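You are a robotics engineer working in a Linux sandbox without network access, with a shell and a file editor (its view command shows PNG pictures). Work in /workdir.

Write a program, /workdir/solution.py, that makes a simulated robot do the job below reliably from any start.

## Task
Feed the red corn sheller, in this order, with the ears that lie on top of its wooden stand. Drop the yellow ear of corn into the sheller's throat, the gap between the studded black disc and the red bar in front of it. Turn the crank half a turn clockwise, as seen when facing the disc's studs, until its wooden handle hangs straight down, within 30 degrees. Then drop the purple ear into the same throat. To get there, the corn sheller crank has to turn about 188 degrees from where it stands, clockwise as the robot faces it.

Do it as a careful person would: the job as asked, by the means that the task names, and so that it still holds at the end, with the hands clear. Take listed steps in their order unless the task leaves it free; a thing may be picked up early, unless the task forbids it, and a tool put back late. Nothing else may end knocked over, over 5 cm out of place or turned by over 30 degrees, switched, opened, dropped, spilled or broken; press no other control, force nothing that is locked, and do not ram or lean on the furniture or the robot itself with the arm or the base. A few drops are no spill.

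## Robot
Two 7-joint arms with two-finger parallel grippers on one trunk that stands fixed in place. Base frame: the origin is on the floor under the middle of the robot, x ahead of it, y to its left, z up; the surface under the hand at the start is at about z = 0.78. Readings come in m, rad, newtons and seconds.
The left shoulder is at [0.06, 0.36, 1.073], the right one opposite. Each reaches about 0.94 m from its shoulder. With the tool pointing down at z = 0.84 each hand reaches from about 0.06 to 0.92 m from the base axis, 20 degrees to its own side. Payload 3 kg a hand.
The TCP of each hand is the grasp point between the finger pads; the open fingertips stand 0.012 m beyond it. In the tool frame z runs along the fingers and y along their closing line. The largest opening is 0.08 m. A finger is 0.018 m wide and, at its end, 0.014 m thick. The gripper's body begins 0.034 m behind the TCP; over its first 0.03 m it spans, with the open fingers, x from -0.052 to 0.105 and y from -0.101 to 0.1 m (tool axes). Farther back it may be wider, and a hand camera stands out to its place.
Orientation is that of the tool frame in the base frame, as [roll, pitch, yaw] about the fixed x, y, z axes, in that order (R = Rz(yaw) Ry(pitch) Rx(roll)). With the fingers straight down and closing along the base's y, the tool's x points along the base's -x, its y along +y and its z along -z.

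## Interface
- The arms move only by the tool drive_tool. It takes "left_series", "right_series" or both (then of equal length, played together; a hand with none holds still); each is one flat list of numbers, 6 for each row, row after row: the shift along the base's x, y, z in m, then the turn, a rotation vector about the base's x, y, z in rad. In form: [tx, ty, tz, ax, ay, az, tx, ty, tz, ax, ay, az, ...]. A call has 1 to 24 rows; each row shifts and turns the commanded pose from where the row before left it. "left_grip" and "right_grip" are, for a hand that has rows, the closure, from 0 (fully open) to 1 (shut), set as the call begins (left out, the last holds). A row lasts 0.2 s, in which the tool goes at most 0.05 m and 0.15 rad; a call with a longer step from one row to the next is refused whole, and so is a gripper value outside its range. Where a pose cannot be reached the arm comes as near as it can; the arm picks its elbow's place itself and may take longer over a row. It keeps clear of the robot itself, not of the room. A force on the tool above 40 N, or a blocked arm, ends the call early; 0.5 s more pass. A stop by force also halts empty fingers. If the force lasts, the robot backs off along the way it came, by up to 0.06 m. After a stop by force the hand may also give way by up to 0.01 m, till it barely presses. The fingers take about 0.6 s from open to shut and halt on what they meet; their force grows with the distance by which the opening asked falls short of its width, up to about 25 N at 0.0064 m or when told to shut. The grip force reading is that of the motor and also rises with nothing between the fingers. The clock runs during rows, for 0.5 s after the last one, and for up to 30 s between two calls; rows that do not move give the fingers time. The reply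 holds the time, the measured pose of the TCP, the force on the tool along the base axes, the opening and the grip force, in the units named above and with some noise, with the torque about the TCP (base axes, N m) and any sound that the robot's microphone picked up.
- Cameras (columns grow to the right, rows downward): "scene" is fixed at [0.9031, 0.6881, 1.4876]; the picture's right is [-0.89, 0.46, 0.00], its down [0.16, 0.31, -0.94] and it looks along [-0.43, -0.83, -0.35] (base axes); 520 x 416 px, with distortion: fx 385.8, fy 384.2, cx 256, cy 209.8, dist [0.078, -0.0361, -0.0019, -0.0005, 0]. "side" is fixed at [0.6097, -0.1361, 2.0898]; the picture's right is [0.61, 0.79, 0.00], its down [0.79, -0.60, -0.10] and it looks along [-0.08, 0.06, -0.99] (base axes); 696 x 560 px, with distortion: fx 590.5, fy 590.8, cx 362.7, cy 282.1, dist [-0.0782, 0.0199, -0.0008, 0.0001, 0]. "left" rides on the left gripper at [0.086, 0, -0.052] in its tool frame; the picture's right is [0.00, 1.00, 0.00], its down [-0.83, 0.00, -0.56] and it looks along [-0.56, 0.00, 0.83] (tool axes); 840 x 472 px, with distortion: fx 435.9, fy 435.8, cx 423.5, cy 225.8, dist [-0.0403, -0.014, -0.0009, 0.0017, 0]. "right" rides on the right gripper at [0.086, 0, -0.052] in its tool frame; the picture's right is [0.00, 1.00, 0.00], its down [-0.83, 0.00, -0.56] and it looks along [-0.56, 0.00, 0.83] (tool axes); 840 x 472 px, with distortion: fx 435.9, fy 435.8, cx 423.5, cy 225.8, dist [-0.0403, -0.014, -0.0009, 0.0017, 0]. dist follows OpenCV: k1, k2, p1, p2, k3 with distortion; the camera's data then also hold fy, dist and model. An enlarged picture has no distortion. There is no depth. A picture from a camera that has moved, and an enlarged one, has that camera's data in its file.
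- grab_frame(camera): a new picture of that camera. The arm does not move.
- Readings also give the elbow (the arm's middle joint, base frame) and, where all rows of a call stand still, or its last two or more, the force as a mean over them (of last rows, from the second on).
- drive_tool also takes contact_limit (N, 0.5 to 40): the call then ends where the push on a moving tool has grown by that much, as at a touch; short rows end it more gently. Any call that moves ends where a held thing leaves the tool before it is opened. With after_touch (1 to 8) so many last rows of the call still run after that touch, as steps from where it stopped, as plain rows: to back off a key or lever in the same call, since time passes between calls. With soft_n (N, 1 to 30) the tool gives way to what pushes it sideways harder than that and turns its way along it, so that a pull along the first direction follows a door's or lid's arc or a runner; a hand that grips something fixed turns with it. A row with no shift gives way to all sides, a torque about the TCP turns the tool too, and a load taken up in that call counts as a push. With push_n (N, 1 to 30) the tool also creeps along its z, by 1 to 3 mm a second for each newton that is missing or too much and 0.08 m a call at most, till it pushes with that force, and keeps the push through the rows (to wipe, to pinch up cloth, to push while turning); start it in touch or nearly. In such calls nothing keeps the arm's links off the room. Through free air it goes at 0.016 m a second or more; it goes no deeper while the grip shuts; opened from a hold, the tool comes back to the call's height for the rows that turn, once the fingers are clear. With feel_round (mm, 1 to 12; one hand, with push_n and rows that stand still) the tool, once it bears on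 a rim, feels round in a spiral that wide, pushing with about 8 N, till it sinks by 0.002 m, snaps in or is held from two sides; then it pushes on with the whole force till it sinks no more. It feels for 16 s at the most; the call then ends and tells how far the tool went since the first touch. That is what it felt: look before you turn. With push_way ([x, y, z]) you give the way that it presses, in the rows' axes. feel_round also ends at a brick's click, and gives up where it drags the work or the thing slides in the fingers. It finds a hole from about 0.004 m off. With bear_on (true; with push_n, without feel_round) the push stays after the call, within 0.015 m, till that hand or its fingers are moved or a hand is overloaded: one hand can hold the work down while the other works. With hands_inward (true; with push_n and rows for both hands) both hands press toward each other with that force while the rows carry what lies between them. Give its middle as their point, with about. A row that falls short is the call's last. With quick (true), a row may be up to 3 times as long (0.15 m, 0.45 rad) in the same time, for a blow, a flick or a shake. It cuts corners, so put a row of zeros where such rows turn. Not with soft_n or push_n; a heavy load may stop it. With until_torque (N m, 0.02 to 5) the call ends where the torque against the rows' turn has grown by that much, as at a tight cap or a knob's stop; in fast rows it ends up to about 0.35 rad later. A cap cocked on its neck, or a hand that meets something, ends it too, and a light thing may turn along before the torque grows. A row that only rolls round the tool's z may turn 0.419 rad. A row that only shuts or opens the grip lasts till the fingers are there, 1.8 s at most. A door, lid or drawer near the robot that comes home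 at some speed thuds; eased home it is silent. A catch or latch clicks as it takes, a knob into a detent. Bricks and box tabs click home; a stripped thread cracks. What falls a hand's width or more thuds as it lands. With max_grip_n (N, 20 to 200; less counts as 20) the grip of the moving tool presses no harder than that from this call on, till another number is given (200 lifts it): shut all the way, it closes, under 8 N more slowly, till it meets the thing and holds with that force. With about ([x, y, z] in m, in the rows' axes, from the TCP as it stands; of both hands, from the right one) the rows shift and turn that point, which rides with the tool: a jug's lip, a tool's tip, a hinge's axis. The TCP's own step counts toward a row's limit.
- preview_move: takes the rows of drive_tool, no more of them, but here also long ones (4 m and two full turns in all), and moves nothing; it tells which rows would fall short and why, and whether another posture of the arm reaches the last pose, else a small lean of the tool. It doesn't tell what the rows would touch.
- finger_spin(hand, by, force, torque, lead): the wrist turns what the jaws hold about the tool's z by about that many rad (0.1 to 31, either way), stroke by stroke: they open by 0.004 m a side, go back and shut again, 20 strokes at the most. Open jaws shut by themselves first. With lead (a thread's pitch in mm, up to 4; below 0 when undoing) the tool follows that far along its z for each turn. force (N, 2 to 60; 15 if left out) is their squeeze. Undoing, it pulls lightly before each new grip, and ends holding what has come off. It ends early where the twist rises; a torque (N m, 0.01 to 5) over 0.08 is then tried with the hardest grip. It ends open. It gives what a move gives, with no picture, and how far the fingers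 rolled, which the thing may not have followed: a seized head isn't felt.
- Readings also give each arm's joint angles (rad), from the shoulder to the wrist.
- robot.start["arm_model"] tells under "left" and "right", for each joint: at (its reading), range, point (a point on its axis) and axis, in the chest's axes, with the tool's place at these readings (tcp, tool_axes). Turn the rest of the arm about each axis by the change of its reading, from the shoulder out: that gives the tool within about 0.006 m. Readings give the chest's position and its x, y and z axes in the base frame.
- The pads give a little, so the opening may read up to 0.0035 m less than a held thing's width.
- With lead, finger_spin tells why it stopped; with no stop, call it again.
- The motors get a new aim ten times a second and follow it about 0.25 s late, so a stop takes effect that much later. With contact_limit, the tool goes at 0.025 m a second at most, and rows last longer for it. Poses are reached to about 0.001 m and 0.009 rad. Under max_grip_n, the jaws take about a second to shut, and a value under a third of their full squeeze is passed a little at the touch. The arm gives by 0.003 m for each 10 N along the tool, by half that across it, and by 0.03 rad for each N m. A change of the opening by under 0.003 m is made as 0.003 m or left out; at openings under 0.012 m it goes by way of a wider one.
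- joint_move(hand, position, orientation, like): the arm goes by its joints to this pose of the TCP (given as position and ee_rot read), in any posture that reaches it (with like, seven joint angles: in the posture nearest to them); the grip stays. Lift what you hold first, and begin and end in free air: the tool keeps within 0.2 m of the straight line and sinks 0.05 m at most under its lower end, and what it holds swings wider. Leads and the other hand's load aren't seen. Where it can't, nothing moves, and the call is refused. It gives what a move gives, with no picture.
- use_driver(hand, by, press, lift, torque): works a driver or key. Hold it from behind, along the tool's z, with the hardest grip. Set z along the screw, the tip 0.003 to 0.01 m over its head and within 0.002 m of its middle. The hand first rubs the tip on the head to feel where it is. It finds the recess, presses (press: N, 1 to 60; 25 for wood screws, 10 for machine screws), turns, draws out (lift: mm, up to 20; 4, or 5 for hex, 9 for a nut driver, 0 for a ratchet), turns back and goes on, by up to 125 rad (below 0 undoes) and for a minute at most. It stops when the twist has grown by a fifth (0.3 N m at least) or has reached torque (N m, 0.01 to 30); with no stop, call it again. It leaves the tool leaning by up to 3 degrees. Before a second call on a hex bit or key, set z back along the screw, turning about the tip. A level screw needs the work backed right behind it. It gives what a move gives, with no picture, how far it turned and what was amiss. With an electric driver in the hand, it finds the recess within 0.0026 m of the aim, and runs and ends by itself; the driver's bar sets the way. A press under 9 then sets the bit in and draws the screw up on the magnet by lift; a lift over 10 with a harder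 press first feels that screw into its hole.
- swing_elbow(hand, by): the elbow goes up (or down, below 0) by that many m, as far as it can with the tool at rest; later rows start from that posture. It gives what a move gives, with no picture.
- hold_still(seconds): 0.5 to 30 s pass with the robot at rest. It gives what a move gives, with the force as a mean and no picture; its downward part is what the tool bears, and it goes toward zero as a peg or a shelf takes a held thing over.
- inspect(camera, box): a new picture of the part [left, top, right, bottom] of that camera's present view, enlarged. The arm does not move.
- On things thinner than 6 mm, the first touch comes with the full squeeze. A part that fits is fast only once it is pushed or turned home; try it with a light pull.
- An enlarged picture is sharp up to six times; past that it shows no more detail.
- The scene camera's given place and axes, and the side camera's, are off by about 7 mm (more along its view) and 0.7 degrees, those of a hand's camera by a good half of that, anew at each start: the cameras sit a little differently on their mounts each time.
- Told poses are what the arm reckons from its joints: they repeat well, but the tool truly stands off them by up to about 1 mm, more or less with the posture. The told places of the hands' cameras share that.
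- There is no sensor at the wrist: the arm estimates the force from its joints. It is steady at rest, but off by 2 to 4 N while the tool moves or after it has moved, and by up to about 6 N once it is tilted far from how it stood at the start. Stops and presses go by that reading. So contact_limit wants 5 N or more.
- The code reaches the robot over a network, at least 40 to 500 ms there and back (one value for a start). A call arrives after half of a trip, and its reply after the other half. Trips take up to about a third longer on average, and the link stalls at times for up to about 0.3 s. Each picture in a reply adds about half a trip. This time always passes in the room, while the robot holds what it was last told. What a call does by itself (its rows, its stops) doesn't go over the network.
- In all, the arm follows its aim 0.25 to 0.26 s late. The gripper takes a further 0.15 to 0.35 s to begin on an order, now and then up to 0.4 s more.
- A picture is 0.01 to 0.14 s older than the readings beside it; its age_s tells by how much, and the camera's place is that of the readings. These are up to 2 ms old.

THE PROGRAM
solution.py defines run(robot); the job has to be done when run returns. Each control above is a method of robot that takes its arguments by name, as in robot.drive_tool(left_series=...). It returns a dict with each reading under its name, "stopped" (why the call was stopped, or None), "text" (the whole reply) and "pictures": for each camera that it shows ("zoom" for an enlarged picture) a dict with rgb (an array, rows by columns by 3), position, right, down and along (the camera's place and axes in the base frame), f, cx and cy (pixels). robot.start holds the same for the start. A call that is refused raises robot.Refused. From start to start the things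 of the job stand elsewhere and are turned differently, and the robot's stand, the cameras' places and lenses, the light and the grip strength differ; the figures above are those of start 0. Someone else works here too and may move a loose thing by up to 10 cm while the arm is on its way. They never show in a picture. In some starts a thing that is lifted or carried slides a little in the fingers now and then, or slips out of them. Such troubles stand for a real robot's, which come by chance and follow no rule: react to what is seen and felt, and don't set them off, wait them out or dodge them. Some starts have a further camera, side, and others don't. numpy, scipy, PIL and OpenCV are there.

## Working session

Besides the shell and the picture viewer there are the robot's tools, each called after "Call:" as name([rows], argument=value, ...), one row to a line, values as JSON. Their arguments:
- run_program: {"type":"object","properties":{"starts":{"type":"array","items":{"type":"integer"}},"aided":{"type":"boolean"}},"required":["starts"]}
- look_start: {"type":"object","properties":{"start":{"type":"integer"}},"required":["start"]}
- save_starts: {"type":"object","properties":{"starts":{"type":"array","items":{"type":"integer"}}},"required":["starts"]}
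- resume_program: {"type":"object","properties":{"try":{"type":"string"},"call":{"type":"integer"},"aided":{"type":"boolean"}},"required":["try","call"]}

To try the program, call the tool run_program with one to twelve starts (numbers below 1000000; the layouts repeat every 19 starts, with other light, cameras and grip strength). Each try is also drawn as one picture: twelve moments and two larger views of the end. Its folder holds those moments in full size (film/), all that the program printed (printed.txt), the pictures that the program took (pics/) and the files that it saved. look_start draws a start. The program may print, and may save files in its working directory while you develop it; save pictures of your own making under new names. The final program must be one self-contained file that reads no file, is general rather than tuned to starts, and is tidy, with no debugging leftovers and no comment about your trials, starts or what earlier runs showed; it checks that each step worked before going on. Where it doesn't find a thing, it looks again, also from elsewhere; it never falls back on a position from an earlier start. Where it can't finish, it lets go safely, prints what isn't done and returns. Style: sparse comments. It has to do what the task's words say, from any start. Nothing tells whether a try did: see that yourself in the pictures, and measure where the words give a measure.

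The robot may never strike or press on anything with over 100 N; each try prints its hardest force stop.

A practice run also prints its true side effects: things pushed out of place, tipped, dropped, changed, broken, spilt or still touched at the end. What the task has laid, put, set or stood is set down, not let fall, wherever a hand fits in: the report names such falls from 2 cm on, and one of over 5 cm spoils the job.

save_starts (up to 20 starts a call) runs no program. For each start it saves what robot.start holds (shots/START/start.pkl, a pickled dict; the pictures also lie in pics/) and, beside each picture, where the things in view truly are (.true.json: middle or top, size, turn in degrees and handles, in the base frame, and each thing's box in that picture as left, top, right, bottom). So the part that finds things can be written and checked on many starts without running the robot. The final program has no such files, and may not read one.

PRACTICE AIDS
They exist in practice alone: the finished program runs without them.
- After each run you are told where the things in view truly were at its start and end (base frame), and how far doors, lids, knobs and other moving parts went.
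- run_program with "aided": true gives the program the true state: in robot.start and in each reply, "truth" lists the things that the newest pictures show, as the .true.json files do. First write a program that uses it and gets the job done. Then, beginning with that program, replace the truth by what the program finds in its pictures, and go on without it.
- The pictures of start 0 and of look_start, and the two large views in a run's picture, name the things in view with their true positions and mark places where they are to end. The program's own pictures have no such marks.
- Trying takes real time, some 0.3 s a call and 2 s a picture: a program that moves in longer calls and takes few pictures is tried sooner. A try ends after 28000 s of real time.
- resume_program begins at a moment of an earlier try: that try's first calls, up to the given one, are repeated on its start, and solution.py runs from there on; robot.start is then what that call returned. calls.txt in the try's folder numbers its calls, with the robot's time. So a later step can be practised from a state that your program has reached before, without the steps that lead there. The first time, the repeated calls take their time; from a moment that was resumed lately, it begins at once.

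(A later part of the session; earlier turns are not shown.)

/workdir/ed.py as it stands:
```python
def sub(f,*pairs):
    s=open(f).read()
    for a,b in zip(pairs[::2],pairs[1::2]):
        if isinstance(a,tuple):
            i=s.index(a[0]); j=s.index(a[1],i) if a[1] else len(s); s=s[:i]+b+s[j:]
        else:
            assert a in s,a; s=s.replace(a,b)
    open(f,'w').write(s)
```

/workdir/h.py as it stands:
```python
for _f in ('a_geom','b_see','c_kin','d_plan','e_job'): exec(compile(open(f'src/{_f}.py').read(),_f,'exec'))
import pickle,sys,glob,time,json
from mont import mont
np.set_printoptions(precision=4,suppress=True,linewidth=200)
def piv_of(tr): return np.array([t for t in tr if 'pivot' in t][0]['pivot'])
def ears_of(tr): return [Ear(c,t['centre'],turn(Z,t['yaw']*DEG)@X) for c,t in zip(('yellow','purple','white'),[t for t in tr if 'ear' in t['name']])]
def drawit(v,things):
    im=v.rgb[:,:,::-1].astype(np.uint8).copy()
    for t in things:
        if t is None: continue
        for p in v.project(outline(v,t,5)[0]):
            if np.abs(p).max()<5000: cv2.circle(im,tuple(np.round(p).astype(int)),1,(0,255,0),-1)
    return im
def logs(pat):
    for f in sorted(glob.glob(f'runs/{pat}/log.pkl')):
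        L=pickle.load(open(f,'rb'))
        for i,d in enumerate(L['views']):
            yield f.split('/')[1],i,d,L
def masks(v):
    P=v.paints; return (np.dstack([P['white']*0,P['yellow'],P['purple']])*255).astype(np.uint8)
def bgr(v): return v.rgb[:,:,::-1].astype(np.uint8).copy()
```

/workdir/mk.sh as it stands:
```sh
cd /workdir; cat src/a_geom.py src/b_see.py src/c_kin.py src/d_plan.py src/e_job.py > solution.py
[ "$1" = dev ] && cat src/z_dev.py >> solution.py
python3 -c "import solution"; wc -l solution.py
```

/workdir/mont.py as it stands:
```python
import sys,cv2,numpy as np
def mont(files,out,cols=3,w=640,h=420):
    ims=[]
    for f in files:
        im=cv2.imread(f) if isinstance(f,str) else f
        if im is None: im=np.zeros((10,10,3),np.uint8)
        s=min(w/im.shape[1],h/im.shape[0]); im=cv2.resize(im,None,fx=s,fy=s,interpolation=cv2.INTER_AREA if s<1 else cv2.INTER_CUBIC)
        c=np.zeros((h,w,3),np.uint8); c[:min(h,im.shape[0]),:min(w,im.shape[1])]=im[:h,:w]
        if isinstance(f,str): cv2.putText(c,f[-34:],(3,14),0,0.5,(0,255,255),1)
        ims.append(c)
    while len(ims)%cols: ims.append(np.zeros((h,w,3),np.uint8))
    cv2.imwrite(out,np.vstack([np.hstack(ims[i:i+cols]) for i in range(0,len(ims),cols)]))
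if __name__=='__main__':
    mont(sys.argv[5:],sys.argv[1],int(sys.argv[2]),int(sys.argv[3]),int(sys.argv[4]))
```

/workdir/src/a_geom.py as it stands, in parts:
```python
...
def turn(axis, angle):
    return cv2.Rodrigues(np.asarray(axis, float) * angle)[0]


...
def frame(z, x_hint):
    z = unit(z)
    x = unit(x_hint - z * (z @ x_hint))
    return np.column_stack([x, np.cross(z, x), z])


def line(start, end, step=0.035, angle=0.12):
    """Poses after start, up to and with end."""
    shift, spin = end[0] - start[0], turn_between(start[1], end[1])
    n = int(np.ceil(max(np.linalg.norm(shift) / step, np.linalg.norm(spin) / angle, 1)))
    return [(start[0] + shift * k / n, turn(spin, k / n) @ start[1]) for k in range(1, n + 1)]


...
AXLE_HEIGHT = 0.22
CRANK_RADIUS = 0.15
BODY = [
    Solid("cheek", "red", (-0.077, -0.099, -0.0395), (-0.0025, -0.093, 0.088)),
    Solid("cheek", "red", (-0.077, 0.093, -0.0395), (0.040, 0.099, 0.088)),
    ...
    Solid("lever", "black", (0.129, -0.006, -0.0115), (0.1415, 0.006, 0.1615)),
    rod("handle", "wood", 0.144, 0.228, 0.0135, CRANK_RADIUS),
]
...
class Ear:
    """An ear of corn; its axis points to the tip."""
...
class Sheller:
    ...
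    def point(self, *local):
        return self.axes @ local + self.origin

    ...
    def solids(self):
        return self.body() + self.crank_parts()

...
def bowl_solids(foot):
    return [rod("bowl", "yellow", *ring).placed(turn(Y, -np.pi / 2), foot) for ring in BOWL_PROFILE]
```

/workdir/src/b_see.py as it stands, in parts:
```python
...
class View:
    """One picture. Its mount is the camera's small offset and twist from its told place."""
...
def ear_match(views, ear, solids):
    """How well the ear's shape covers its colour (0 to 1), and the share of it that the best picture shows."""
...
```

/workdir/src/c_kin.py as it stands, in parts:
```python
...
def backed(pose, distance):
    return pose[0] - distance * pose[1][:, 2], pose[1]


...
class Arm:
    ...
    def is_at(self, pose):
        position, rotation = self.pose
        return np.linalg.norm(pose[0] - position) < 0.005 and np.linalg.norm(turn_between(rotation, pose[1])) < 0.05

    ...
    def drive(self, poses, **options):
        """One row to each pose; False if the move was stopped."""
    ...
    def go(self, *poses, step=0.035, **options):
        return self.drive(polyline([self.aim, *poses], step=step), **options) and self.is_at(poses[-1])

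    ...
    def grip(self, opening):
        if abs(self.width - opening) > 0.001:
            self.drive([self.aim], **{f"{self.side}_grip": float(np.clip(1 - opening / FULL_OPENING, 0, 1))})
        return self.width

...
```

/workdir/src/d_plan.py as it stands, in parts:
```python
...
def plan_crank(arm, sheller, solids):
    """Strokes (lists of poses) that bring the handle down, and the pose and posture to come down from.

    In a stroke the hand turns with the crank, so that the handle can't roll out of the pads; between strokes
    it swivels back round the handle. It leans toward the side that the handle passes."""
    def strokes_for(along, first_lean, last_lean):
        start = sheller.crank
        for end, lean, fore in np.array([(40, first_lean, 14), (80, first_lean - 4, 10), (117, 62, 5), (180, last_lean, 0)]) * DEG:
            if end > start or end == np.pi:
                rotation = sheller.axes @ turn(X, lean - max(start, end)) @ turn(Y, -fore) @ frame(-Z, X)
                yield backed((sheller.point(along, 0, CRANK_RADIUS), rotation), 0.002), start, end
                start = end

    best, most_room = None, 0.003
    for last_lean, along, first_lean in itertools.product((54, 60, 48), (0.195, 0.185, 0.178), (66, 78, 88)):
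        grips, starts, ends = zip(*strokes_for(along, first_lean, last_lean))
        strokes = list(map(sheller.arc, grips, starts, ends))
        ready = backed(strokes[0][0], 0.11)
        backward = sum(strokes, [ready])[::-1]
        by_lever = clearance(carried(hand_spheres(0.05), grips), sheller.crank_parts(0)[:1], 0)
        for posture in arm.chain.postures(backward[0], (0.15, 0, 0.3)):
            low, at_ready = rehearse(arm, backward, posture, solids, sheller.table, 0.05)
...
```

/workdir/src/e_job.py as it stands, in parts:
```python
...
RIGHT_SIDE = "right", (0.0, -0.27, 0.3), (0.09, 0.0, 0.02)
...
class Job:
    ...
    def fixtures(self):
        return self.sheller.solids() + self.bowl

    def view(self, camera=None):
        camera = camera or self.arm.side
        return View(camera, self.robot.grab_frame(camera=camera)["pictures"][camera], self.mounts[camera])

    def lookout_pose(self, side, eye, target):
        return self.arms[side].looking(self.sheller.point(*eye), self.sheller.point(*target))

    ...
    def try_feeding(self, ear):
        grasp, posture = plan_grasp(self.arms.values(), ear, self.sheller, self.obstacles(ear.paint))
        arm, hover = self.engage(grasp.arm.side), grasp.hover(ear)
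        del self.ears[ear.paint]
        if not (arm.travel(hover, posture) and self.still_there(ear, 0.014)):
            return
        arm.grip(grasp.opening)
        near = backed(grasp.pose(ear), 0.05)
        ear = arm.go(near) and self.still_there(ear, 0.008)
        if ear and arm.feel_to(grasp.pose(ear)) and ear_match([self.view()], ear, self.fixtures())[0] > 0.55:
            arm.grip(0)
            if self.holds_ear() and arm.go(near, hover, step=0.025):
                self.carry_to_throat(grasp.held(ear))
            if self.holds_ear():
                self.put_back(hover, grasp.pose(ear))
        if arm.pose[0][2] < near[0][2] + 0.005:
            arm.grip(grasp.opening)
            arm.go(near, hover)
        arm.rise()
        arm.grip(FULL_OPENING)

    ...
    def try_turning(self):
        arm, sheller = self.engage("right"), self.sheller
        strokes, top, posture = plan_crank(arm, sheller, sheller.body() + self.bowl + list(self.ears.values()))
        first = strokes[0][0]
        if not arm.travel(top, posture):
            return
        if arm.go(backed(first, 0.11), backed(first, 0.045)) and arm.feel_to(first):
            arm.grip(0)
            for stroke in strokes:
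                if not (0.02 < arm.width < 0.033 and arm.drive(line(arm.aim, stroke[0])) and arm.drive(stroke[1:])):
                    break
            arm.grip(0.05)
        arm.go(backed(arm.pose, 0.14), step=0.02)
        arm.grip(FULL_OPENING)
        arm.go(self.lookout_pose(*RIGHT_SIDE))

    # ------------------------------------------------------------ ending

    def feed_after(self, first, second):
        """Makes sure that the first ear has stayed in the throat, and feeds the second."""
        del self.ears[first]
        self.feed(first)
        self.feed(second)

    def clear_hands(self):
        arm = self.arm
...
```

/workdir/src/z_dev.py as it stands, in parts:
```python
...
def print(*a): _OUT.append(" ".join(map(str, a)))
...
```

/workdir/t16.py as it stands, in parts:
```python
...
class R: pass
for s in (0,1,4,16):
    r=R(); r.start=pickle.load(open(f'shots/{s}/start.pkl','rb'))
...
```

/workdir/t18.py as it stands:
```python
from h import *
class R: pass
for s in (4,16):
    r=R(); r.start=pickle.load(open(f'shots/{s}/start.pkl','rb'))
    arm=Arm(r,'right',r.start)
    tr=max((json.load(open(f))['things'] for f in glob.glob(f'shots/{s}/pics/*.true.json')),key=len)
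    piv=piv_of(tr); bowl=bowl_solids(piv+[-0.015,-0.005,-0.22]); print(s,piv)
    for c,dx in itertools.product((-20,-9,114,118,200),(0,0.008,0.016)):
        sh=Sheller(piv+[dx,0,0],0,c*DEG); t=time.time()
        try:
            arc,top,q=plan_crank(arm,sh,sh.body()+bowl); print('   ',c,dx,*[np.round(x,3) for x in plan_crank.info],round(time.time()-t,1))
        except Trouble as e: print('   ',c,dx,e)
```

```bash
cd /workdir && grep -n 'view' runs/013_start27/trace.txt | tail -9 | head -3; cat > t24.py <<'E'
from h import *
V=list(logs('013_start27')); n,i,d,L=V[-7]
v=View(d['cam'],d,L['mounts'][d['cam']]); sh=Sheller(*L['sheller']); e=Ear('purple',sh.origin+[-0.175,0.03,-0.2],[-0.993,0.12,0])
fx=sh.solids()+bowl_solids(sh.origin+[-0.015,-0.005,-0.22])
print(ear_match([v],e,fx),ear_match([v],e,[]))
mont([drawit(v,[e]),masks(v)],'v/a.png',2,700,394)
E
python3 t24.py
```

```text
486:    [view 104 right]
490:    [view 105 right]
493:  [view 106 right]
(np.float64(0.3841387904460085), np.float64(0.8536685902720528)) (np.float64(0.3841387904460085), np.float64(0.8536685902720528))
```

View /workdir/v/a.png

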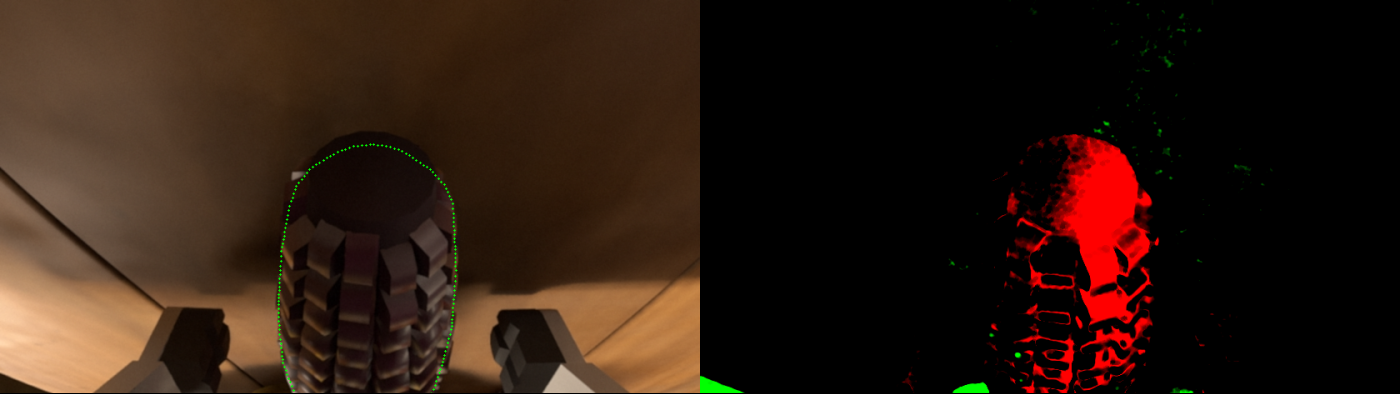

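```bash
cd /workdir && cat > e.py <<'E'
from ed import sub
sub('src/e_job.py',
' and ear_match([self.view()], ear, self.fixtures())[0] > 0.55:',':',
('            arm.grip(0)\n            for stroke','            arm.grip(0.05)'),
'''            for stroke in strokes:
                if not (self.seat_handle(stroke[0]) and arm.drive(stroke[1:])):
                    break
''',
'''        arm.go(self.lookout_pose(*RIGHT_SIDE))
''','''        arm.go(self.lookout_pose(*RIGHT_SIDE))

    def seat_handle(self, pose):
        """Swivels round the handle still gripping it, as a loose crank would fall, and then takes it afresh."""
        arm = self.arm
        if not arm.is_at(pose):
            if not arm.drive(line(arm.aim, pose)):
                return False
            arm.grip(2 * HANDLE_RADIUS + 0.005)
        return abs(arm.grip(0) - 2 * HANDLE_RADIUS) < 0.005
''')
sub('src/a_geom.py','CRANK_RADIUS = 0.15\n','CRANK_RADIUS = 0.15\nHANDLE_RADIUS = 0.0135\n','0.228, 0.0135,','0.228, HANDLE_RADIUS,')
sub('src/d_plan.py','(117, 62, 5)','(122, 62, 4)','rotation), 0.002)','rotation), -0.005)')
sub('t18.py','from h import *','''from h import *
src=open('src/d_plan.py').read(); exec(src.replace('            if most_room > 0.012','                plan_crank.info = (first_lean, along, last_lean, low, by_lever, high)\\n            if most_room > 0.012'))''','for s in (4,16)','for s in (0,1,4,16)','(-20,-9,114,118,200),(0,0.008,0.016)','(-9,100,124),(0,0.008)')
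E
python3 e.py; python3 t18.py
```

```text
0 [ 0.6  -0.18  1.  ]
    -9 0 66 0.195 54 0.013 0.01 0.096 3.9
    -9 0.008 66 0.195 54 0.013 0.01 0.096 3.8
    100 0 66 0.195 54 0.013 0.013 0.094 0.0
    100 0.008 66 0.195 54 0.013 0.013 0.094 0.0
    124 0 66 0.195 54 0.013 0.013 0.067 0.0
    124 0.008 66 0.195 54 0.013 0.013 0.067 0.0
1 [ 0.6  -0.08  1.  ]
    -9 0 66 0.195 54 0.013 0.01 0.096 3.8
    -9 0.008 66 0.195 54 0.013 0.01 0.096 3.8
    100 0 66 0.195 54 0.013 0.013 0.095 0.0
    100 0.008 66 0.195 54 0.013 0.013 0.094 0.0
    124 0 66 0.195 54 0.013 0.013 0.065 0.0
    124 0.008 66 0.195 54 0.013 0.013 0.065 0.0
4 [ 0.65 -0.08  1.  ]
    -9 0 78 0.178 54 0.009 0.01 0.092 3.1
    -9 0.008 78 0.178 54 0.005 0.01 0.092 2.2
    100 0 66 0.178 54 0.009 0.011 0.094 1.7
    100 0.008 66 0.178 54 0.005 0.011 0.094 1.4
    124 0 66 0.178 54 0.009 0.011 0.056 1.0
    124 0.008 66 0.178 60 0.004 0.012 0.065 0.9
16 [ 0.65 -0.18  1.  ]
    -9 0 66 0.178 54 0.013 0.01 0.096 3.6
    -9 0.008 66 0.178 54 0.008 0.01 0.087 3.9
    100 0 66 0.185 54 0.013 0.011 0.094 2.1
    100 0.008 66 0.178 54 0.008 0.011 0.094 2.1
    124 0 66 0.185 54 0.013 0.011 0.059 1.4
    124 0.008 66 0.178 54 0.008 0.011 0.056 1.3
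```

```bash
cd /workdir && cat > e.py <<'E'
from ed import sub
sub('src/d_plan.py',
('    In a stroke the hand turns','    best, most_room'),
'''    In a stroke the hand turns with the crank, leaning toward the side that the handle passes. Between strokes
    it swivels back round the handle; before the widest swivel it grips deep, as the handle rolls on the pads."""
    def strokes_for(along, first_lean, last_lean):
        start = sheller.crank
        angles = np.array([(40, first_lean, 14), (80, first_lean - 4, 10), (122, 62, 4), (180, last_lean, 0)])
        for (end, side_lean, back_lean), depth in zip(np.radians(angles), (0, 0, 0.006, -0.001)):
            if end > start or end == np.pi:
                rotation = sheller.axes @ turn(X, side_lean - max(start, end)) @ turn(Y, -back_lean) @ frame(-Z, X)
                yield backed((sheller.point(along, 0, CRANK_RADIUS), rotation), -depth), start, end
                start = end

''','most_room > 0.012','most_room > 0.01')
sub('t18.py','0.012','0.01')
E
python3 e.py; python3 t18.py; sh mk.sh dev
```

```text
0 [ 0.6  -0.18  1.  ]
    -9 0 66 0.195 54 0.017 0.015 0.097 0.1
    -9 0.008 66 0.195 54 0.017 0.015 0.097 0.1
    100 0 66 0.195 54 0.017 0.018 0.093 0.0
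    100 0.008 66 0.195 54 0.017 0.018 0.093 0.0
    124 0 66 0.195 54 0.017 0.018 0.07 0.0
    124 0.008 66 0.195 54 0.017 0.018 0.07 0.0
1 [ 0.6  -0.08  1.  ]
    -9 0 66 0.195 54 0.017 0.015 0.097 0.1
    -9 0.008 66 0.195 54 0.017 0.015 0.097 0.1
    100 0 66 0.195 54 0.017 0.018 0.094 0.0
    100 0.008 66 0.195 54 0.017 0.018 0.093 0.0
    124 0 66 0.195 54 0.017 0.018 0.069 0.0
    124 0.008 66 0.195 54 0.017 0.018 0.069 0.0
4 [ 0.65 -0.08  1.  ]
    -9 0 78 0.195 54 0.011 0.014 0.093 0.2
    -9 0.008 78 0.178 54 0.01 0.012 0.095 0.8
    100 0 66 0.195 54 0.011 0.018 0.093 0.0
    100 0.008 66 0.178 54 0.01 0.012 0.093 0.4
    124 0 66 0.178 54 0.014 0.012 0.06 0.3
    124 0.008 66 0.178 60 0.008 0.013 0.07 1.1
16 [ 0.65 -0.18  1.  ]
    -9 0 78 0.195 54 0.011 0.014 0.095 0.2
    -9 0.008 78 0.185 54 0.012 0.014 0.095 0.6
    100 0 66 0.195 54 0.011 0.018 0.092 0.0
    100 0.008 66 0.185 54 0.012 0.016 0.092 0.3
    124 0 66 0.195 54 0.015 0.018 0.068 0.1
    124 0.008 66 0.185 54 0.012 0.016 0.063 0.2
1286 solution.py
```

Call:
run_program(starts=[28,4,10,17], aided=true)

```text
start 28: the program ran to its end; ended at 188 s after 102 calls; force stops 0; side effects: none; picture: runs/014_start28/film.png
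truly, at the start (base frame, m): dried corn ear middle [0.366, -0.081, 0.799], turned -48.0 degrees; corn sheller's throat top [0.575, -0.13, 0.985], turned 0.0 degrees; corn sheller crank middle [0.641, -0.127, 1.022], turned to 172.0 degrees (shut 0.0, open 360.0); dried corn ear middle [0.38, 0.156, 0.799], turned 168.0 degrees
truly, at the end (base frame, m): dried corn ear middle [0.581, -0.128, 1.008], turned -89.0 degrees; corn sheller's throat top [0.575, -0.13, 0.985], turned 0.0 degrees; corn sheller crank middle [0.641, -0.133, 0.978], turned to 352.5 degrees (shut 0.0, open 360.0); dried corn ear middle [0.556, -0.146, 1.036], turned 93.0 degrees
truly, parts that move: corn sheller crank turns from 0 (shut) to 360 (open) degrees: 172 at the start, 172 to 352.5 on the way, 352.5 at the end
Both ears are in the throat and the crank's handle hangs down.
cpu 15 feeds 2 turns 2 stops 0

start 4: the program ran to its end; ended at 166 s after 77 calls; force stops 2, the hardest at 46 N; side effects: none; picture: runs/014_start4/film.png
truly, at the start (base frame, m): dried corn ear middle [0.462, -0.057, 0.799], turned -74.0 degrees; corn sheller's throat top [0.625, -0.08, 0.985], turned 0.0 degrees; corn sheller crank middle [0.691, -0.077, 1.022], turned to 172.0 degrees (shut 0.0, open 360.0); dried corn ear middle [0.534, 0.271, 0.799], turned -176.0 degrees
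truly, at the end (base frame, m): dried corn ear middle [0.631, -0.073, 1.008], turned -89.0 degrees; corn sheller's throat top [0.625, -0.08, 0.985], turned 0.0 degrees; corn sheller crank middle [0.691, -0.1, 0.99], turned to 296.8 degrees (shut 0.0, open 360.0); dried corn ear middle [0.534, 0.271, 0.799], turned -176.0 degrees
truly, parts that move: corn sheller crank turns from 0 (shut) to 360 (open) degrees: 172 at the start, 172 to 302.1 on the way, 296.8 at the end
Stopped: the crank's handle didn't come to hang down. Not done: turn the crank till its handle hangs down; drop the purple ear into the throat; make sure that the handle still hangs down.
cpu 14 feeds 1 turns 3 stops 2

start 10: the program ran to its end; ended at 202 s after 83 calls; force stops 0; side effects: none; picture: runs/014_start10/film.png
truly, at the start (base frame, m): dried corn ear middle [0.332, -0.036, 0.799], turned -7.0 degrees; corn sheller's throat top [0.575, -0.13, 0.985], turned 0.0 degrees; corn sheller crank middle [0.641, -0.127, 1.022], turned to 172.0 degrees (shut 0.0, open 360.0); dried corn ear middle [0.4, 0.139, 0.799], turned -131.0 degrees
truly, at the end (base frame, m): dried corn ear middle [0.581, -0.131, 1.008], turned -89.0 degrees; corn sheller's throat top [0.575, -0.13, 0.985], turned 0.0 degrees; corn sheller crank middle [0.641, -0.15, 0.989], turned to 299.6 degrees (shut 0.0, open 360.0); dried corn ear middle [0.4, 0.139, 0.799], turned -131.0 degrees
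truly, parts that move: corn sheller crank turns from 0 (shut) to 360 (open) degrees: 172 at the start, 171.9 to 301.8 on the way, 299.6 at the end
Stopped: the crank's handle didn't come to hang down. Not done: turn the crank till its handle hangs down; drop the purple ear into the throat; make sure that the handle still hangs down.
cpu 14 feeds 1 turns 3 stops 0

start 17: the program ran to its end; ended at 173 s after 89 calls; force stops 0; side effects: none; picture: runs/014_start17/film.png
truly, at the start (base frame, m): dried corn ear middle [0.429, -0.031, 0.799], turned -94.0 degrees; corn sheller's throat top [0.575, -0.08, 0.985], turned 0.0 degrees; corn sheller crank middle [0.641, -0.077, 1.022], turned to 172.0 degrees (shut 0.0, open 360.0); dried corn ear middle [0.534, 0.15, 0.799], turned 28.0 degrees
truly, at the end (base frame, m): dried corn ear middle [0.581, -0.077, 1.008], turned -89.0 degrees; corn sheller's throat top [0.575, -0.08, 0.985], turned 0.0 degrees; corn sheller crank middle [0.641, -0.079, 0.978], turned to 362.4 degrees (shut 0.0, open 360.0); dried corn ear middle [0.554, -0.079, 1.039], turned 94.0 degrees
truly, parts that move: corn sheller crank turns from 0 (shut) to 360 (open) degrees: 172 at the start, 171.2 to 362.4 on the way, 362.4 at the end
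Both ears are in the throat and the crank's handle hangs down.
cpu 14 feeds 2 turns 1 stops 0
```

```bash
cd /workdir && ls && wc -l src/*.py && cat src/e_job.py
```

```text
base.py
e.py
ed.py
h.py
kin.py
lib.py
mk.sh
mont.py
mounts.pkl
pics
runs
shots
solution.py
src
start0
summ.py
t1.py
t10.py
t11.py
t12.py
t13.py
t14.py
t15.py
t16.py
t17.py
t18.py
t19.py
t2.py
t20.py
t21.py
t22.py
t23.py
t24.py
t3.py
t4.py
t5.py
t6.py
t7.py
t8.py
t9.py
v
  201 src/a_geom.py
  403 src/b_see.py
  210 src/c_kin.py
  133 src/d_plan.py
  266 src/e_job.py
   26 src/y_fault.py
   73 src/z_dev.py
 1312 total


# ---------------------------------------------------------------- the job

# Places to look from, in the sheller's frame: hand, eye, target.
THROAT = "right", (-0.12, 0.0, 0.31), (-0.02, 0.0, 0.0)
BOWL = "right", (-0.34, 0.0, 0.24), (-0.07, 0.0, -0.2)
RIGHT_FRONT = "right", (-0.24, 0.0, 0.36), (-0.1, 0.03, -0.22)
RIGHT_SIDE = "right", (0.0, -0.27, 0.3), (0.09, 0.0, 0.02)
LEFT_SIDE = "left", (-0.12, 0.3, 0.3), (0.03, 0.0, -0.02)
LEFT_FRONT = "left", (-0.24, 0.33, 0.36), (-0.08, 0.3, -0.22)


class Job:
    def __init__(self, robot):
        self.robot = robot
        readings = dict(robot.start)
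        self.arms = {side: Arm(robot, side, readings) for side in SIDES}
        self.mounts = {camera: np.zeros(6) for camera in ("scene",) + SIDES}
        self.arm = self.arms["right"]
        self.sheller, self.stand, self.bowl, self.ears = None, None, [], {}

    def engage(self, side):
        """Makes this the working arm, with the other out of its way."""
        for arm in self.arms.values():
            if arm.side != side:
                arm.park()
        self.arm = self.arms[side]
        return self.arm

    def obstacles(self, but=None):
        return self.sheller.solids() + self.bowl + [ear for paint, ear in self.ears.items() if paint != but]

    def fixtures(self):
        return self.sheller.solids() + self.bowl

    def view(self, camera=None):
        camera = camera or self.arm.side
        return View(camera, self.robot.grab_frame(camera=camera)["pictures"][camera], self.mounts[camera])

    def lookout_pose(self, side, eye, target):
        return self.arms[side].looking(self.sheller.point(*eye), self.sheller.point(*target))

    def look_from(self, side, eye, target):
        self.engage(side).travel(self.lookout_pose(side, eye, target))
        return self.view()

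    def look_round(self, *lookouts):
        return [self.look_from(*lookout) for lookout in lookouts]

    # ------------------------------------------------------------ looking round

    def survey(self):
        views = [View(camera, self.robot.start["pictures"][camera], mount) for camera, mount in self.mounts.items()]
        for side, y in (("right", -0.2), ("left", 0.2), ("right", 0.0), (None, None)):
            self.sheller = search_sheller(views)
            if self.sheller:
                self.sheller, share = fit_sheller(views, self.sheller, self.mounts)
                if share > 0.5:
                    break
            if side is None:
                raise Trouble("the sheller wasn't found")
            for mount in self.mounts.values():
                mount[:] = 0
            arm = self.engage(side)
            arm.travel(arm.looking(np.array([0.3, y, 1.5]), np.array([0.65, y / 2, TABLE_GUESS])))
            views.append(self.view())

        close = self.look_round(RIGHT_FRONT, RIGHT_SIDE, LEFT_SIDE, LEFT_FRONT)
        self.sheller, _ = fit_sheller(views + close, self.sheller, self.mounts)
        self.stand = search_stand([view for view in views + close if view.camera in SIDES], self.sheller)
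        self.read_crank(close[1:3])
        self.note_loose_things(close)

    def note_loose_things(self, views):
        """Finds the bowl and the ears on the stand, level or propped up on something."""
        foot = search_bowl(views, self.sheller)
        if foot is not None:
            self.bowl = bowl_solids(foot)
        self.ears = {paint: ear for paint, ear in self.ears.items() if self.sheller.in_throat(ear)}
        z, fixtures = self.sheller.table + EAR_RADIUS, self.fixtures()
        for paint in ("yellow", "purple", "white"):
            level = search_ear(views, paint, self.stand, [z], fixtures, LYING)
            propped = search_ear(views, paint, self.stand, [z + 0.015], fixtures, FREE)
            ear, _ = propped if propped[1] > level[1] + 0.08 else level
            if ear:
                self.ears.setdefault(paint, ear)

    def read_crank(self, views):
        """Measures the crank's angle, from more sides if these pictures don't tell."""
        more = (self.look_from(*lookout) for lookout in (THROAT, LEFT_SIDE))
        while views[-1] is not None:
            angle = search_crank(views, self.sheller, self.bowl)
            if angle is not None:
                self.sheller.crank = angle
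                return
            views = views + [next(more, None)]
        raise Trouble("the crank wasn't found")

    def ear_at_sheller(self, views, paint, heights):
        area = area_round(self.sheller.point(-0.03, 0, 0), 0.16)
        return search_ear(views, paint, area, self.sheller.origin[2] + np.array(heights), self.fixtures(), FREE)[0]

    def find_ear(self, paint):
        """Looks for the ear in the throat, then all round: on the stand, on the sheller and in the bowl."""
        for _ in range(2):
            views = self.look_round(THROAT, RIGHT_SIDE)
            ear = self.ear_at_sheller(views, paint, (0.01, 0.04))
            if not (ear and self.sheller.in_throat(ear)):
                views += self.look_round(RIGHT_FRONT, BOWL, LEFT_SIDE, LEFT_FRONT)
                self.note_loose_things(views)
                ear = self.ears.get(paint) or self.ear_at_sheller(views, paint, (0.01, 0.04, 0.09, -0.17))
            if ear:
                self.ears[paint] = ear
                return ear
        raise Trouble(f"the {paint} ear wasn't found")

    # ------------------------------------------------------------ feeding an ear

    def feed(self, paint):
        for attempts_left in range(10, -1, -1):
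            ear = self.ears.get(paint) or self.find_ear(paint)
            if self.sheller.in_throat(ear):
                return
            if attempts_left:
                self.try_feeding(ear)
        raise Trouble(f"the {paint} ear didn't get into the throat")

    def try_feeding(self, ear):
        grasp, posture = plan_grasp(self.arms.values(), ear, self.sheller, self.obstacles(ear.paint))
        arm, hover = self.engage(grasp.arm.side), grasp.hover(ear)
        del self.ears[ear.paint]
        if not (arm.travel(hover, posture) and self.still_there(ear, 0.014)):
            return
        arm.grip(grasp.opening)
        near = backed(grasp.pose(ear), 0.05)
        ear = arm.go(near) and self.still_there(ear, 0.008)
        if ear and arm.feel_to(grasp.pose(ear)):
            arm.grip(0)
            if self.holds_ear() and arm.go(near, hover, step=0.025):
                self.carry_to_throat(grasp.held(ear))
            if self.holds_ear():
                self.put_back(hover, grasp.pose(ear))
        if arm.pose[0][2] < near[0][2] + 0.005:
            arm.grip(grasp.opening)
            arm.go(near, hover)
        arm.rise()
        arm.grip(FULL_OPENING)

    def still_there(self, ear, tolerance):
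        """The ear as the hand's camera shows it now; None if it has been moved."""
        views, fixtures = [self.view()], self.fixtures()
        seen = fit_ear(views, ear, fixtures, LYING)
        shift = np.linalg.norm(seen.spheres() - ear.spheres(), axis=1).mean()
        return seen if shift < tolerance and ear_match(views, seen, fixtures)[0] > 0.55 else None

    def holds_ear(self):
        return 0.024 < self.arm.width < 0.046 and self.arm.reading("finger_force") > 5

    def in_hand(self, held):
        """How the ear sits in the fingers now, in the tool frame."""
        position, rotation = pose = self.arm.pose
        ear = fit_ear([self.view()], held.placed(rotation, position), [], IN_HAND, rotation)
        return ear.relative_to(pose)

    def carry_to_throat(self, held):
        """Ends over the throat with the ear dropped, else wherever it was lost or can't go on."""
        arm, sheller, solids = self.arm, self.sheller, self.obstacles()
        stations, way = plan_carry(arm, arm.pose, arm.joints, sheller, held, solids) or (None, None)
        if not (stations and arm.go(*stations, step=0.03)):
            return
        for _ in range(3):
            held, opening = self.in_hand(held), arm.width + 0.009
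            release = plan_release(sheller, held, way, opening, solids)
            if release is None or not self.holds_ear():
                return
            above = raised(release, stations[-1][0][2])
            if arm.go(above) and arm.feel_to(release):
                arm.grip(opening)
                arm.wait(0.6)
            arm.go(raised(arm.pose, above[0][2]), step=0.015)
            if not self.holds_ear():
                return

    def put_back(self, hover, pose):
        """Sets the held ear down where it was taken from."""
        arm = self.arm
        if arm.pose[0][2] > pose[0][2] + 0.06:
            arm.go(raised(hover, arm.pose[0][2]), hover, backed(pose, 0.09))
        if self.holds_ear():
            arm.feel_to(pose)
            arm.grip(arm.width + 0.012)

    # ------------------------------------------------------------ turning the crank

    def turn_crank(self):
        for attempts_left in range(3, -1, -1):
            self.read_crank(self.look_round(RIGHT_SIDE))
            if abs(self.sheller.crank - np.pi) < (10 if attempts_left else 25) * DEG:
                return
            if attempts_left:
                self.try_turning()
        raise Trouble("the crank's handle didn't come to hang down")

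    def try_turning(self):
        arm, sheller = self.engage("right"), self.sheller
        strokes, top, posture = plan_crank(arm, sheller, sheller.body() + self.bowl + list(self.ears.values()))
        first = strokes[0][0]
        if not arm.travel(top, posture):
            return
        if arm.go(backed(first, 0.11), backed(first, 0.045)) and arm.feel_to(first):
            for stroke in strokes:
                if not (self.seat_handle(stroke[0]) and arm.drive(stroke[1:])):
                    break
            arm.grip(0.05)
        arm.go(backed(arm.pose, 0.14), step=0.02)
        arm.grip(FULL_OPENING)
        arm.go(self.lookout_pose(*RIGHT_SIDE))

    def seat_handle(self, pose):
        """Swivels round the handle still gripping it, as a loose crank would fall, and then takes it afresh."""
        arm = self.arm
        if not arm.is_at(pose):
            if not arm.drive(line(arm.aim, pose)):
                return False
            arm.grip(2 * HANDLE_RADIUS + 0.005)
        return abs(arm.grip(0) - 2 * HANDLE_RADIUS) < 0.005

    # ------------------------------------------------------------ ending

    def feed_after(self, first, second):
        """Makes sure that the first ear has stayed in the throat, and feeds the second."""
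        del self.ears[first]
        self.feed(first)
        self.feed(second)

    def clear_hands(self):
        arm = self.arm
        if self.holds_ear():
            position, rotation = arm.pose
            arm.feel_to((np.append(position[:2], self.sheller.table + EAR_RADIUS), rotation))
            arm.grip(arm.width + 0.01)
        for arm in sorted(self.arms.values(), key=lambda a: a is not self.arm):
            arm.park()
            arm.grip(FULL_OPENING)


def run(robot):
    job = Job(robot)
    steps = [("find the sheller", job.survey),
             ("drop the yellow ear into the throat", lambda: job.feed("yellow")),
             ("turn the crank till its handle hangs down", job.turn_crank),
             ("drop the purple ear into the throat", lambda: job.feed_after("yellow", "purple")),
             ("make sure that the handle still hangs down", job.turn_crank)]
    for k, (_, step) in enumerate(steps):
        try:
            step()
        except (Trouble, robot.Refused) as trouble:
            print(f"Stopped: {trouble}. Not done: {'; '.join(name for name, _ in steps[k:])}.")
            break
    else:
        print("Both ears are in the throat and the crank's handle hangs down.")
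    try:
        job.clear_hands()
    except (Trouble, robot.Refused) as trouble:
        print(f"The hands aren't back at rest: {trouble}.")
```

```bash
cd /workdir && cat src/d_plan.py
```

```text
# ---------------------------------------------------------------- planning

def rehearse(arm, stations, posture, solids, table, opening, held=None):
    """The least clearance along these poses and the posture at their end; -inf and None if out of reach."""
    poses = polyline(stations, step=0.015, angle=0.15)
    path = arm.chain.follow(poses, posture)
    if path is None:
        return -np.inf, None
    load = hand_spheres(opening) if held is None else np.vstack([hand_spheres(opening), held.spheres()])
    spheres = np.vstack([carried(load, poses)] + [arm.chain.link_spheres(q) for q in path])
    return clearance(spheres, solids, table), path[-1]


def over_throat(sheller, held, way, ahead=-0.047, height=0.135, lean=5):
    """The hand's pose that has the held ear level and lengthwise over the throat."""
    down = sheller.axes @ turn(Y, -lean * DEG) @ -Z
    rotation = frame(way * sheller.axes[:, 1], down) @ frame(held.axis, Z).T
    return sheller.point(ahead, 0, height) - rotation @ held.centre, rotation


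def plan_release(sheller, held, way, opening, solids):
    """The lowest pose over the throat that leaves the fingers room to open; or None."""
    spheres = np.vstack([hand_spheres(opening), held.spheres()])
    for height, ahead, lean in itertools.product(np.arange(0.055, 0.11, 0.005), (-0.044, -0.048, -0.052), (5, 10, 15)):
        pose = over_throat(sheller, held, way, ahead, height, lean)
        if clearance(carried(spheres, [pose]), solids, sheller.table) > 0.005:
            return pose
    return None


def plan_carry(arm, start, posture, sheller, held, solids):
    """The poses that take a held ear from start to above the throat, and the way its tip will point; or None."""
    ends = {way: over_throat(sheller, held, way) for way in (1, -1)}
    for way in sorted(ends, key=lambda w: np.linalg.norm(turn_between(start[1], ends[w][1]))):
        stations = [start, raised(start, ends[way][0][2]), ends[way]]
        if rehearse(arm, stations, posture, solids, sheller.table, 2 * EAR_RADIUS, held)[0] > 0.008:
            return stations[1:], way
    return None


class Grasp:
    """A way to take an ear: its camera's side, where along the ear, and how the hand is turned off the plumb."""

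    def __init__(self, arm, facing, offset, roll, pitch, skew, opening):
        self.arm, self.facing, self.offset, self.opening = arm, facing, offset, opening
        self.roll, self.pitch, self.skew = roll * DEG, pitch * DEG, skew * DEG
        self.aside = np.zeros(3)

    def pose(self, ear):
        level = turn(Z, self.skew) @ frame(self.facing * ear.axis, -Z)[:, ::-1] * (1, -1, 1)
        rotation = level @ turn(X, self.roll) @ turn(Y, self.pitch)
        return backed((ear.centre + self.offset * self.facing * ear.axis, rotation), 0.022 * abs(self.roll))

    def hover(self, ear):
        position, rotation = backed(self.pose(ear), 0.14)
        return position + (0.04 - self.offset) * rotation[:, 0] + self.aside, rotation

    def held(self, ear):
        position, rotation = self.pose(ear)
        return ear.relative_to((position, turn(Z, -self.skew) @ rotation))

    def awkwardness(self, ear):
        to_shoulder = self.arm.chain.points[0] - ear.centre
        return (3 * np.linalg.norm(to_shoulder) - 0.5 * self.facing * ear.axis @ unit(to_shoulder)
                + 40 * abs(self.offset - 0.008) + 3 * abs(self.roll) + 3 * abs(self.pitch) + 6 * abs(self.skew)
                - 20 * self.opening)


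def plan_grasp(arms, ear, sheller, solids):
    """The plainest grasp with room for the hand and arm, and the posture to come down from."""
    grasps = [Grasp(*choice) for choice in itertools.product(
        arms, (1, -1), (0.008, 0.022, 0.036), (0, -13, 13), (0, -15, 15, -30, 30), (0, -15, 15, -30, 30), (0.076, 0.058))]
    grasps = sorted((g for g in grasps if g.opening > 0.05 + 0.03 * abs(g.skew)), key=lambda g: g.awkwardness(ear))
    for margin in (0.016, 0.009, 0.004):
        floor = sheller.table + 0.002 - margin
        for grasp in grasps:
            arm, pose, held = grasp.arm, grasp.pose(ear), grasp.held(ear)
            if clearance(carried(hand_spheres(grasp.opening), [pose]), solids, floor) < margin:
                continue
            posture = next(arm.chain.postures(pose), None)
            if posture is None or grasp.skew and clearance(carried(held.spheres(), [pose]), solids, 0) < 0:
                continue
            for distance in (0, 0.04, 0.08):
                grasp.aside = distance * unit((ear.centre - sheller.origin) * (1, 1, 0))
                hover = grasp.hover(ear)
                low, at_hover = rehearse(arm, [pose, backed(pose, 0.05), hover], posture, solids, floor, grasp.opening)
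                if low < margin:
                    continue
                lift = line(backed(pose, 0.05), hover, step=0.015)
                high, on_top = rehearse(arm, [hover, raised(hover, FREE_HEIGHT)], at_hover, solids, floor, FULL_OPENING)
                if (min(high, clearance(carried(held.spheres(), lift), solids, 0)) > margin
                        and plan_carry(arm, hover, at_hover, sheller, held, solids)
                        and plan_release(sheller, held, 1, 0.05, solids)):
                    return grasp, on_top
    raise Trouble(f"there is no room to grasp the {ear.paint} ear")


def plan_crank(arm, sheller, solids):
    """Strokes (lists of poses) that bring the handle down, and the pose and posture to come down from.

    In a stroke the hand turns with the crank, leaning toward the side that the handle passes. Between strokes
    it swivels back round the handle; before the widest swivel it grips deep, as the handle rolls on the pads."""
    def strokes_for(along, first_lean, last_lean):
        start = sheller.crank
        angles = np.array([(40, first_lean, 14), (80, first_lean - 4, 10), (122, 62, 4), (180, last_lean, 0)])
        for (end, side_lean, back_lean), depth in zip(np.radians(angles), (0, 0, 0.006, -0.001)):
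            if end > start or end == np.pi:
                rotation = sheller.axes @ turn(X, side_lean - max(start, end)) @ turn(Y, -back_lean) @ frame(-Z, X)
                yield backed((sheller.point(along, 0, CRANK_RADIUS), rotation), -depth), start, end
                start = end

    best, most_room = None, 0.003
    for last_lean, along, first_lean in itertools.product((54, 60, 48), (0.195, 0.185, 0.178), (66, 78, 88)):
        grips, starts, ends = zip(*strokes_for(along, first_lean, last_lean))
        strokes = list(map(sheller.arc, grips, starts, ends))
        ready = backed(strokes[0][0], 0.11)
        backward = sum(strokes, [ready])[::-1]
        by_lever = clearance(carried(hand_spheres(0.05), grips), sheller.crank_parts(0)[:1], 0)
        for posture in arm.chain.postures(backward[0], (0.15, 0, 0.3)):
            low, at_ready = rehearse(arm, backward, posture, solids, sheller.table, 0.05)
            if min(low, by_lever) <= most_room:
                continue
            top = arm.way_up(ready, at_ready)
            high, on_top = rehearse(arm, [ready, top], at_ready, solids + sheller.crank_parts(), sheller.table, FULL_OPENING)
            if high > most_room:
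                best, most_room = (strokes, top, on_top), min(low, high, by_lever)
            if most_room > 0.01:
                return best
    if best is None:
        raise Trouble("the arm can't follow the crank's arc")
    return best
```

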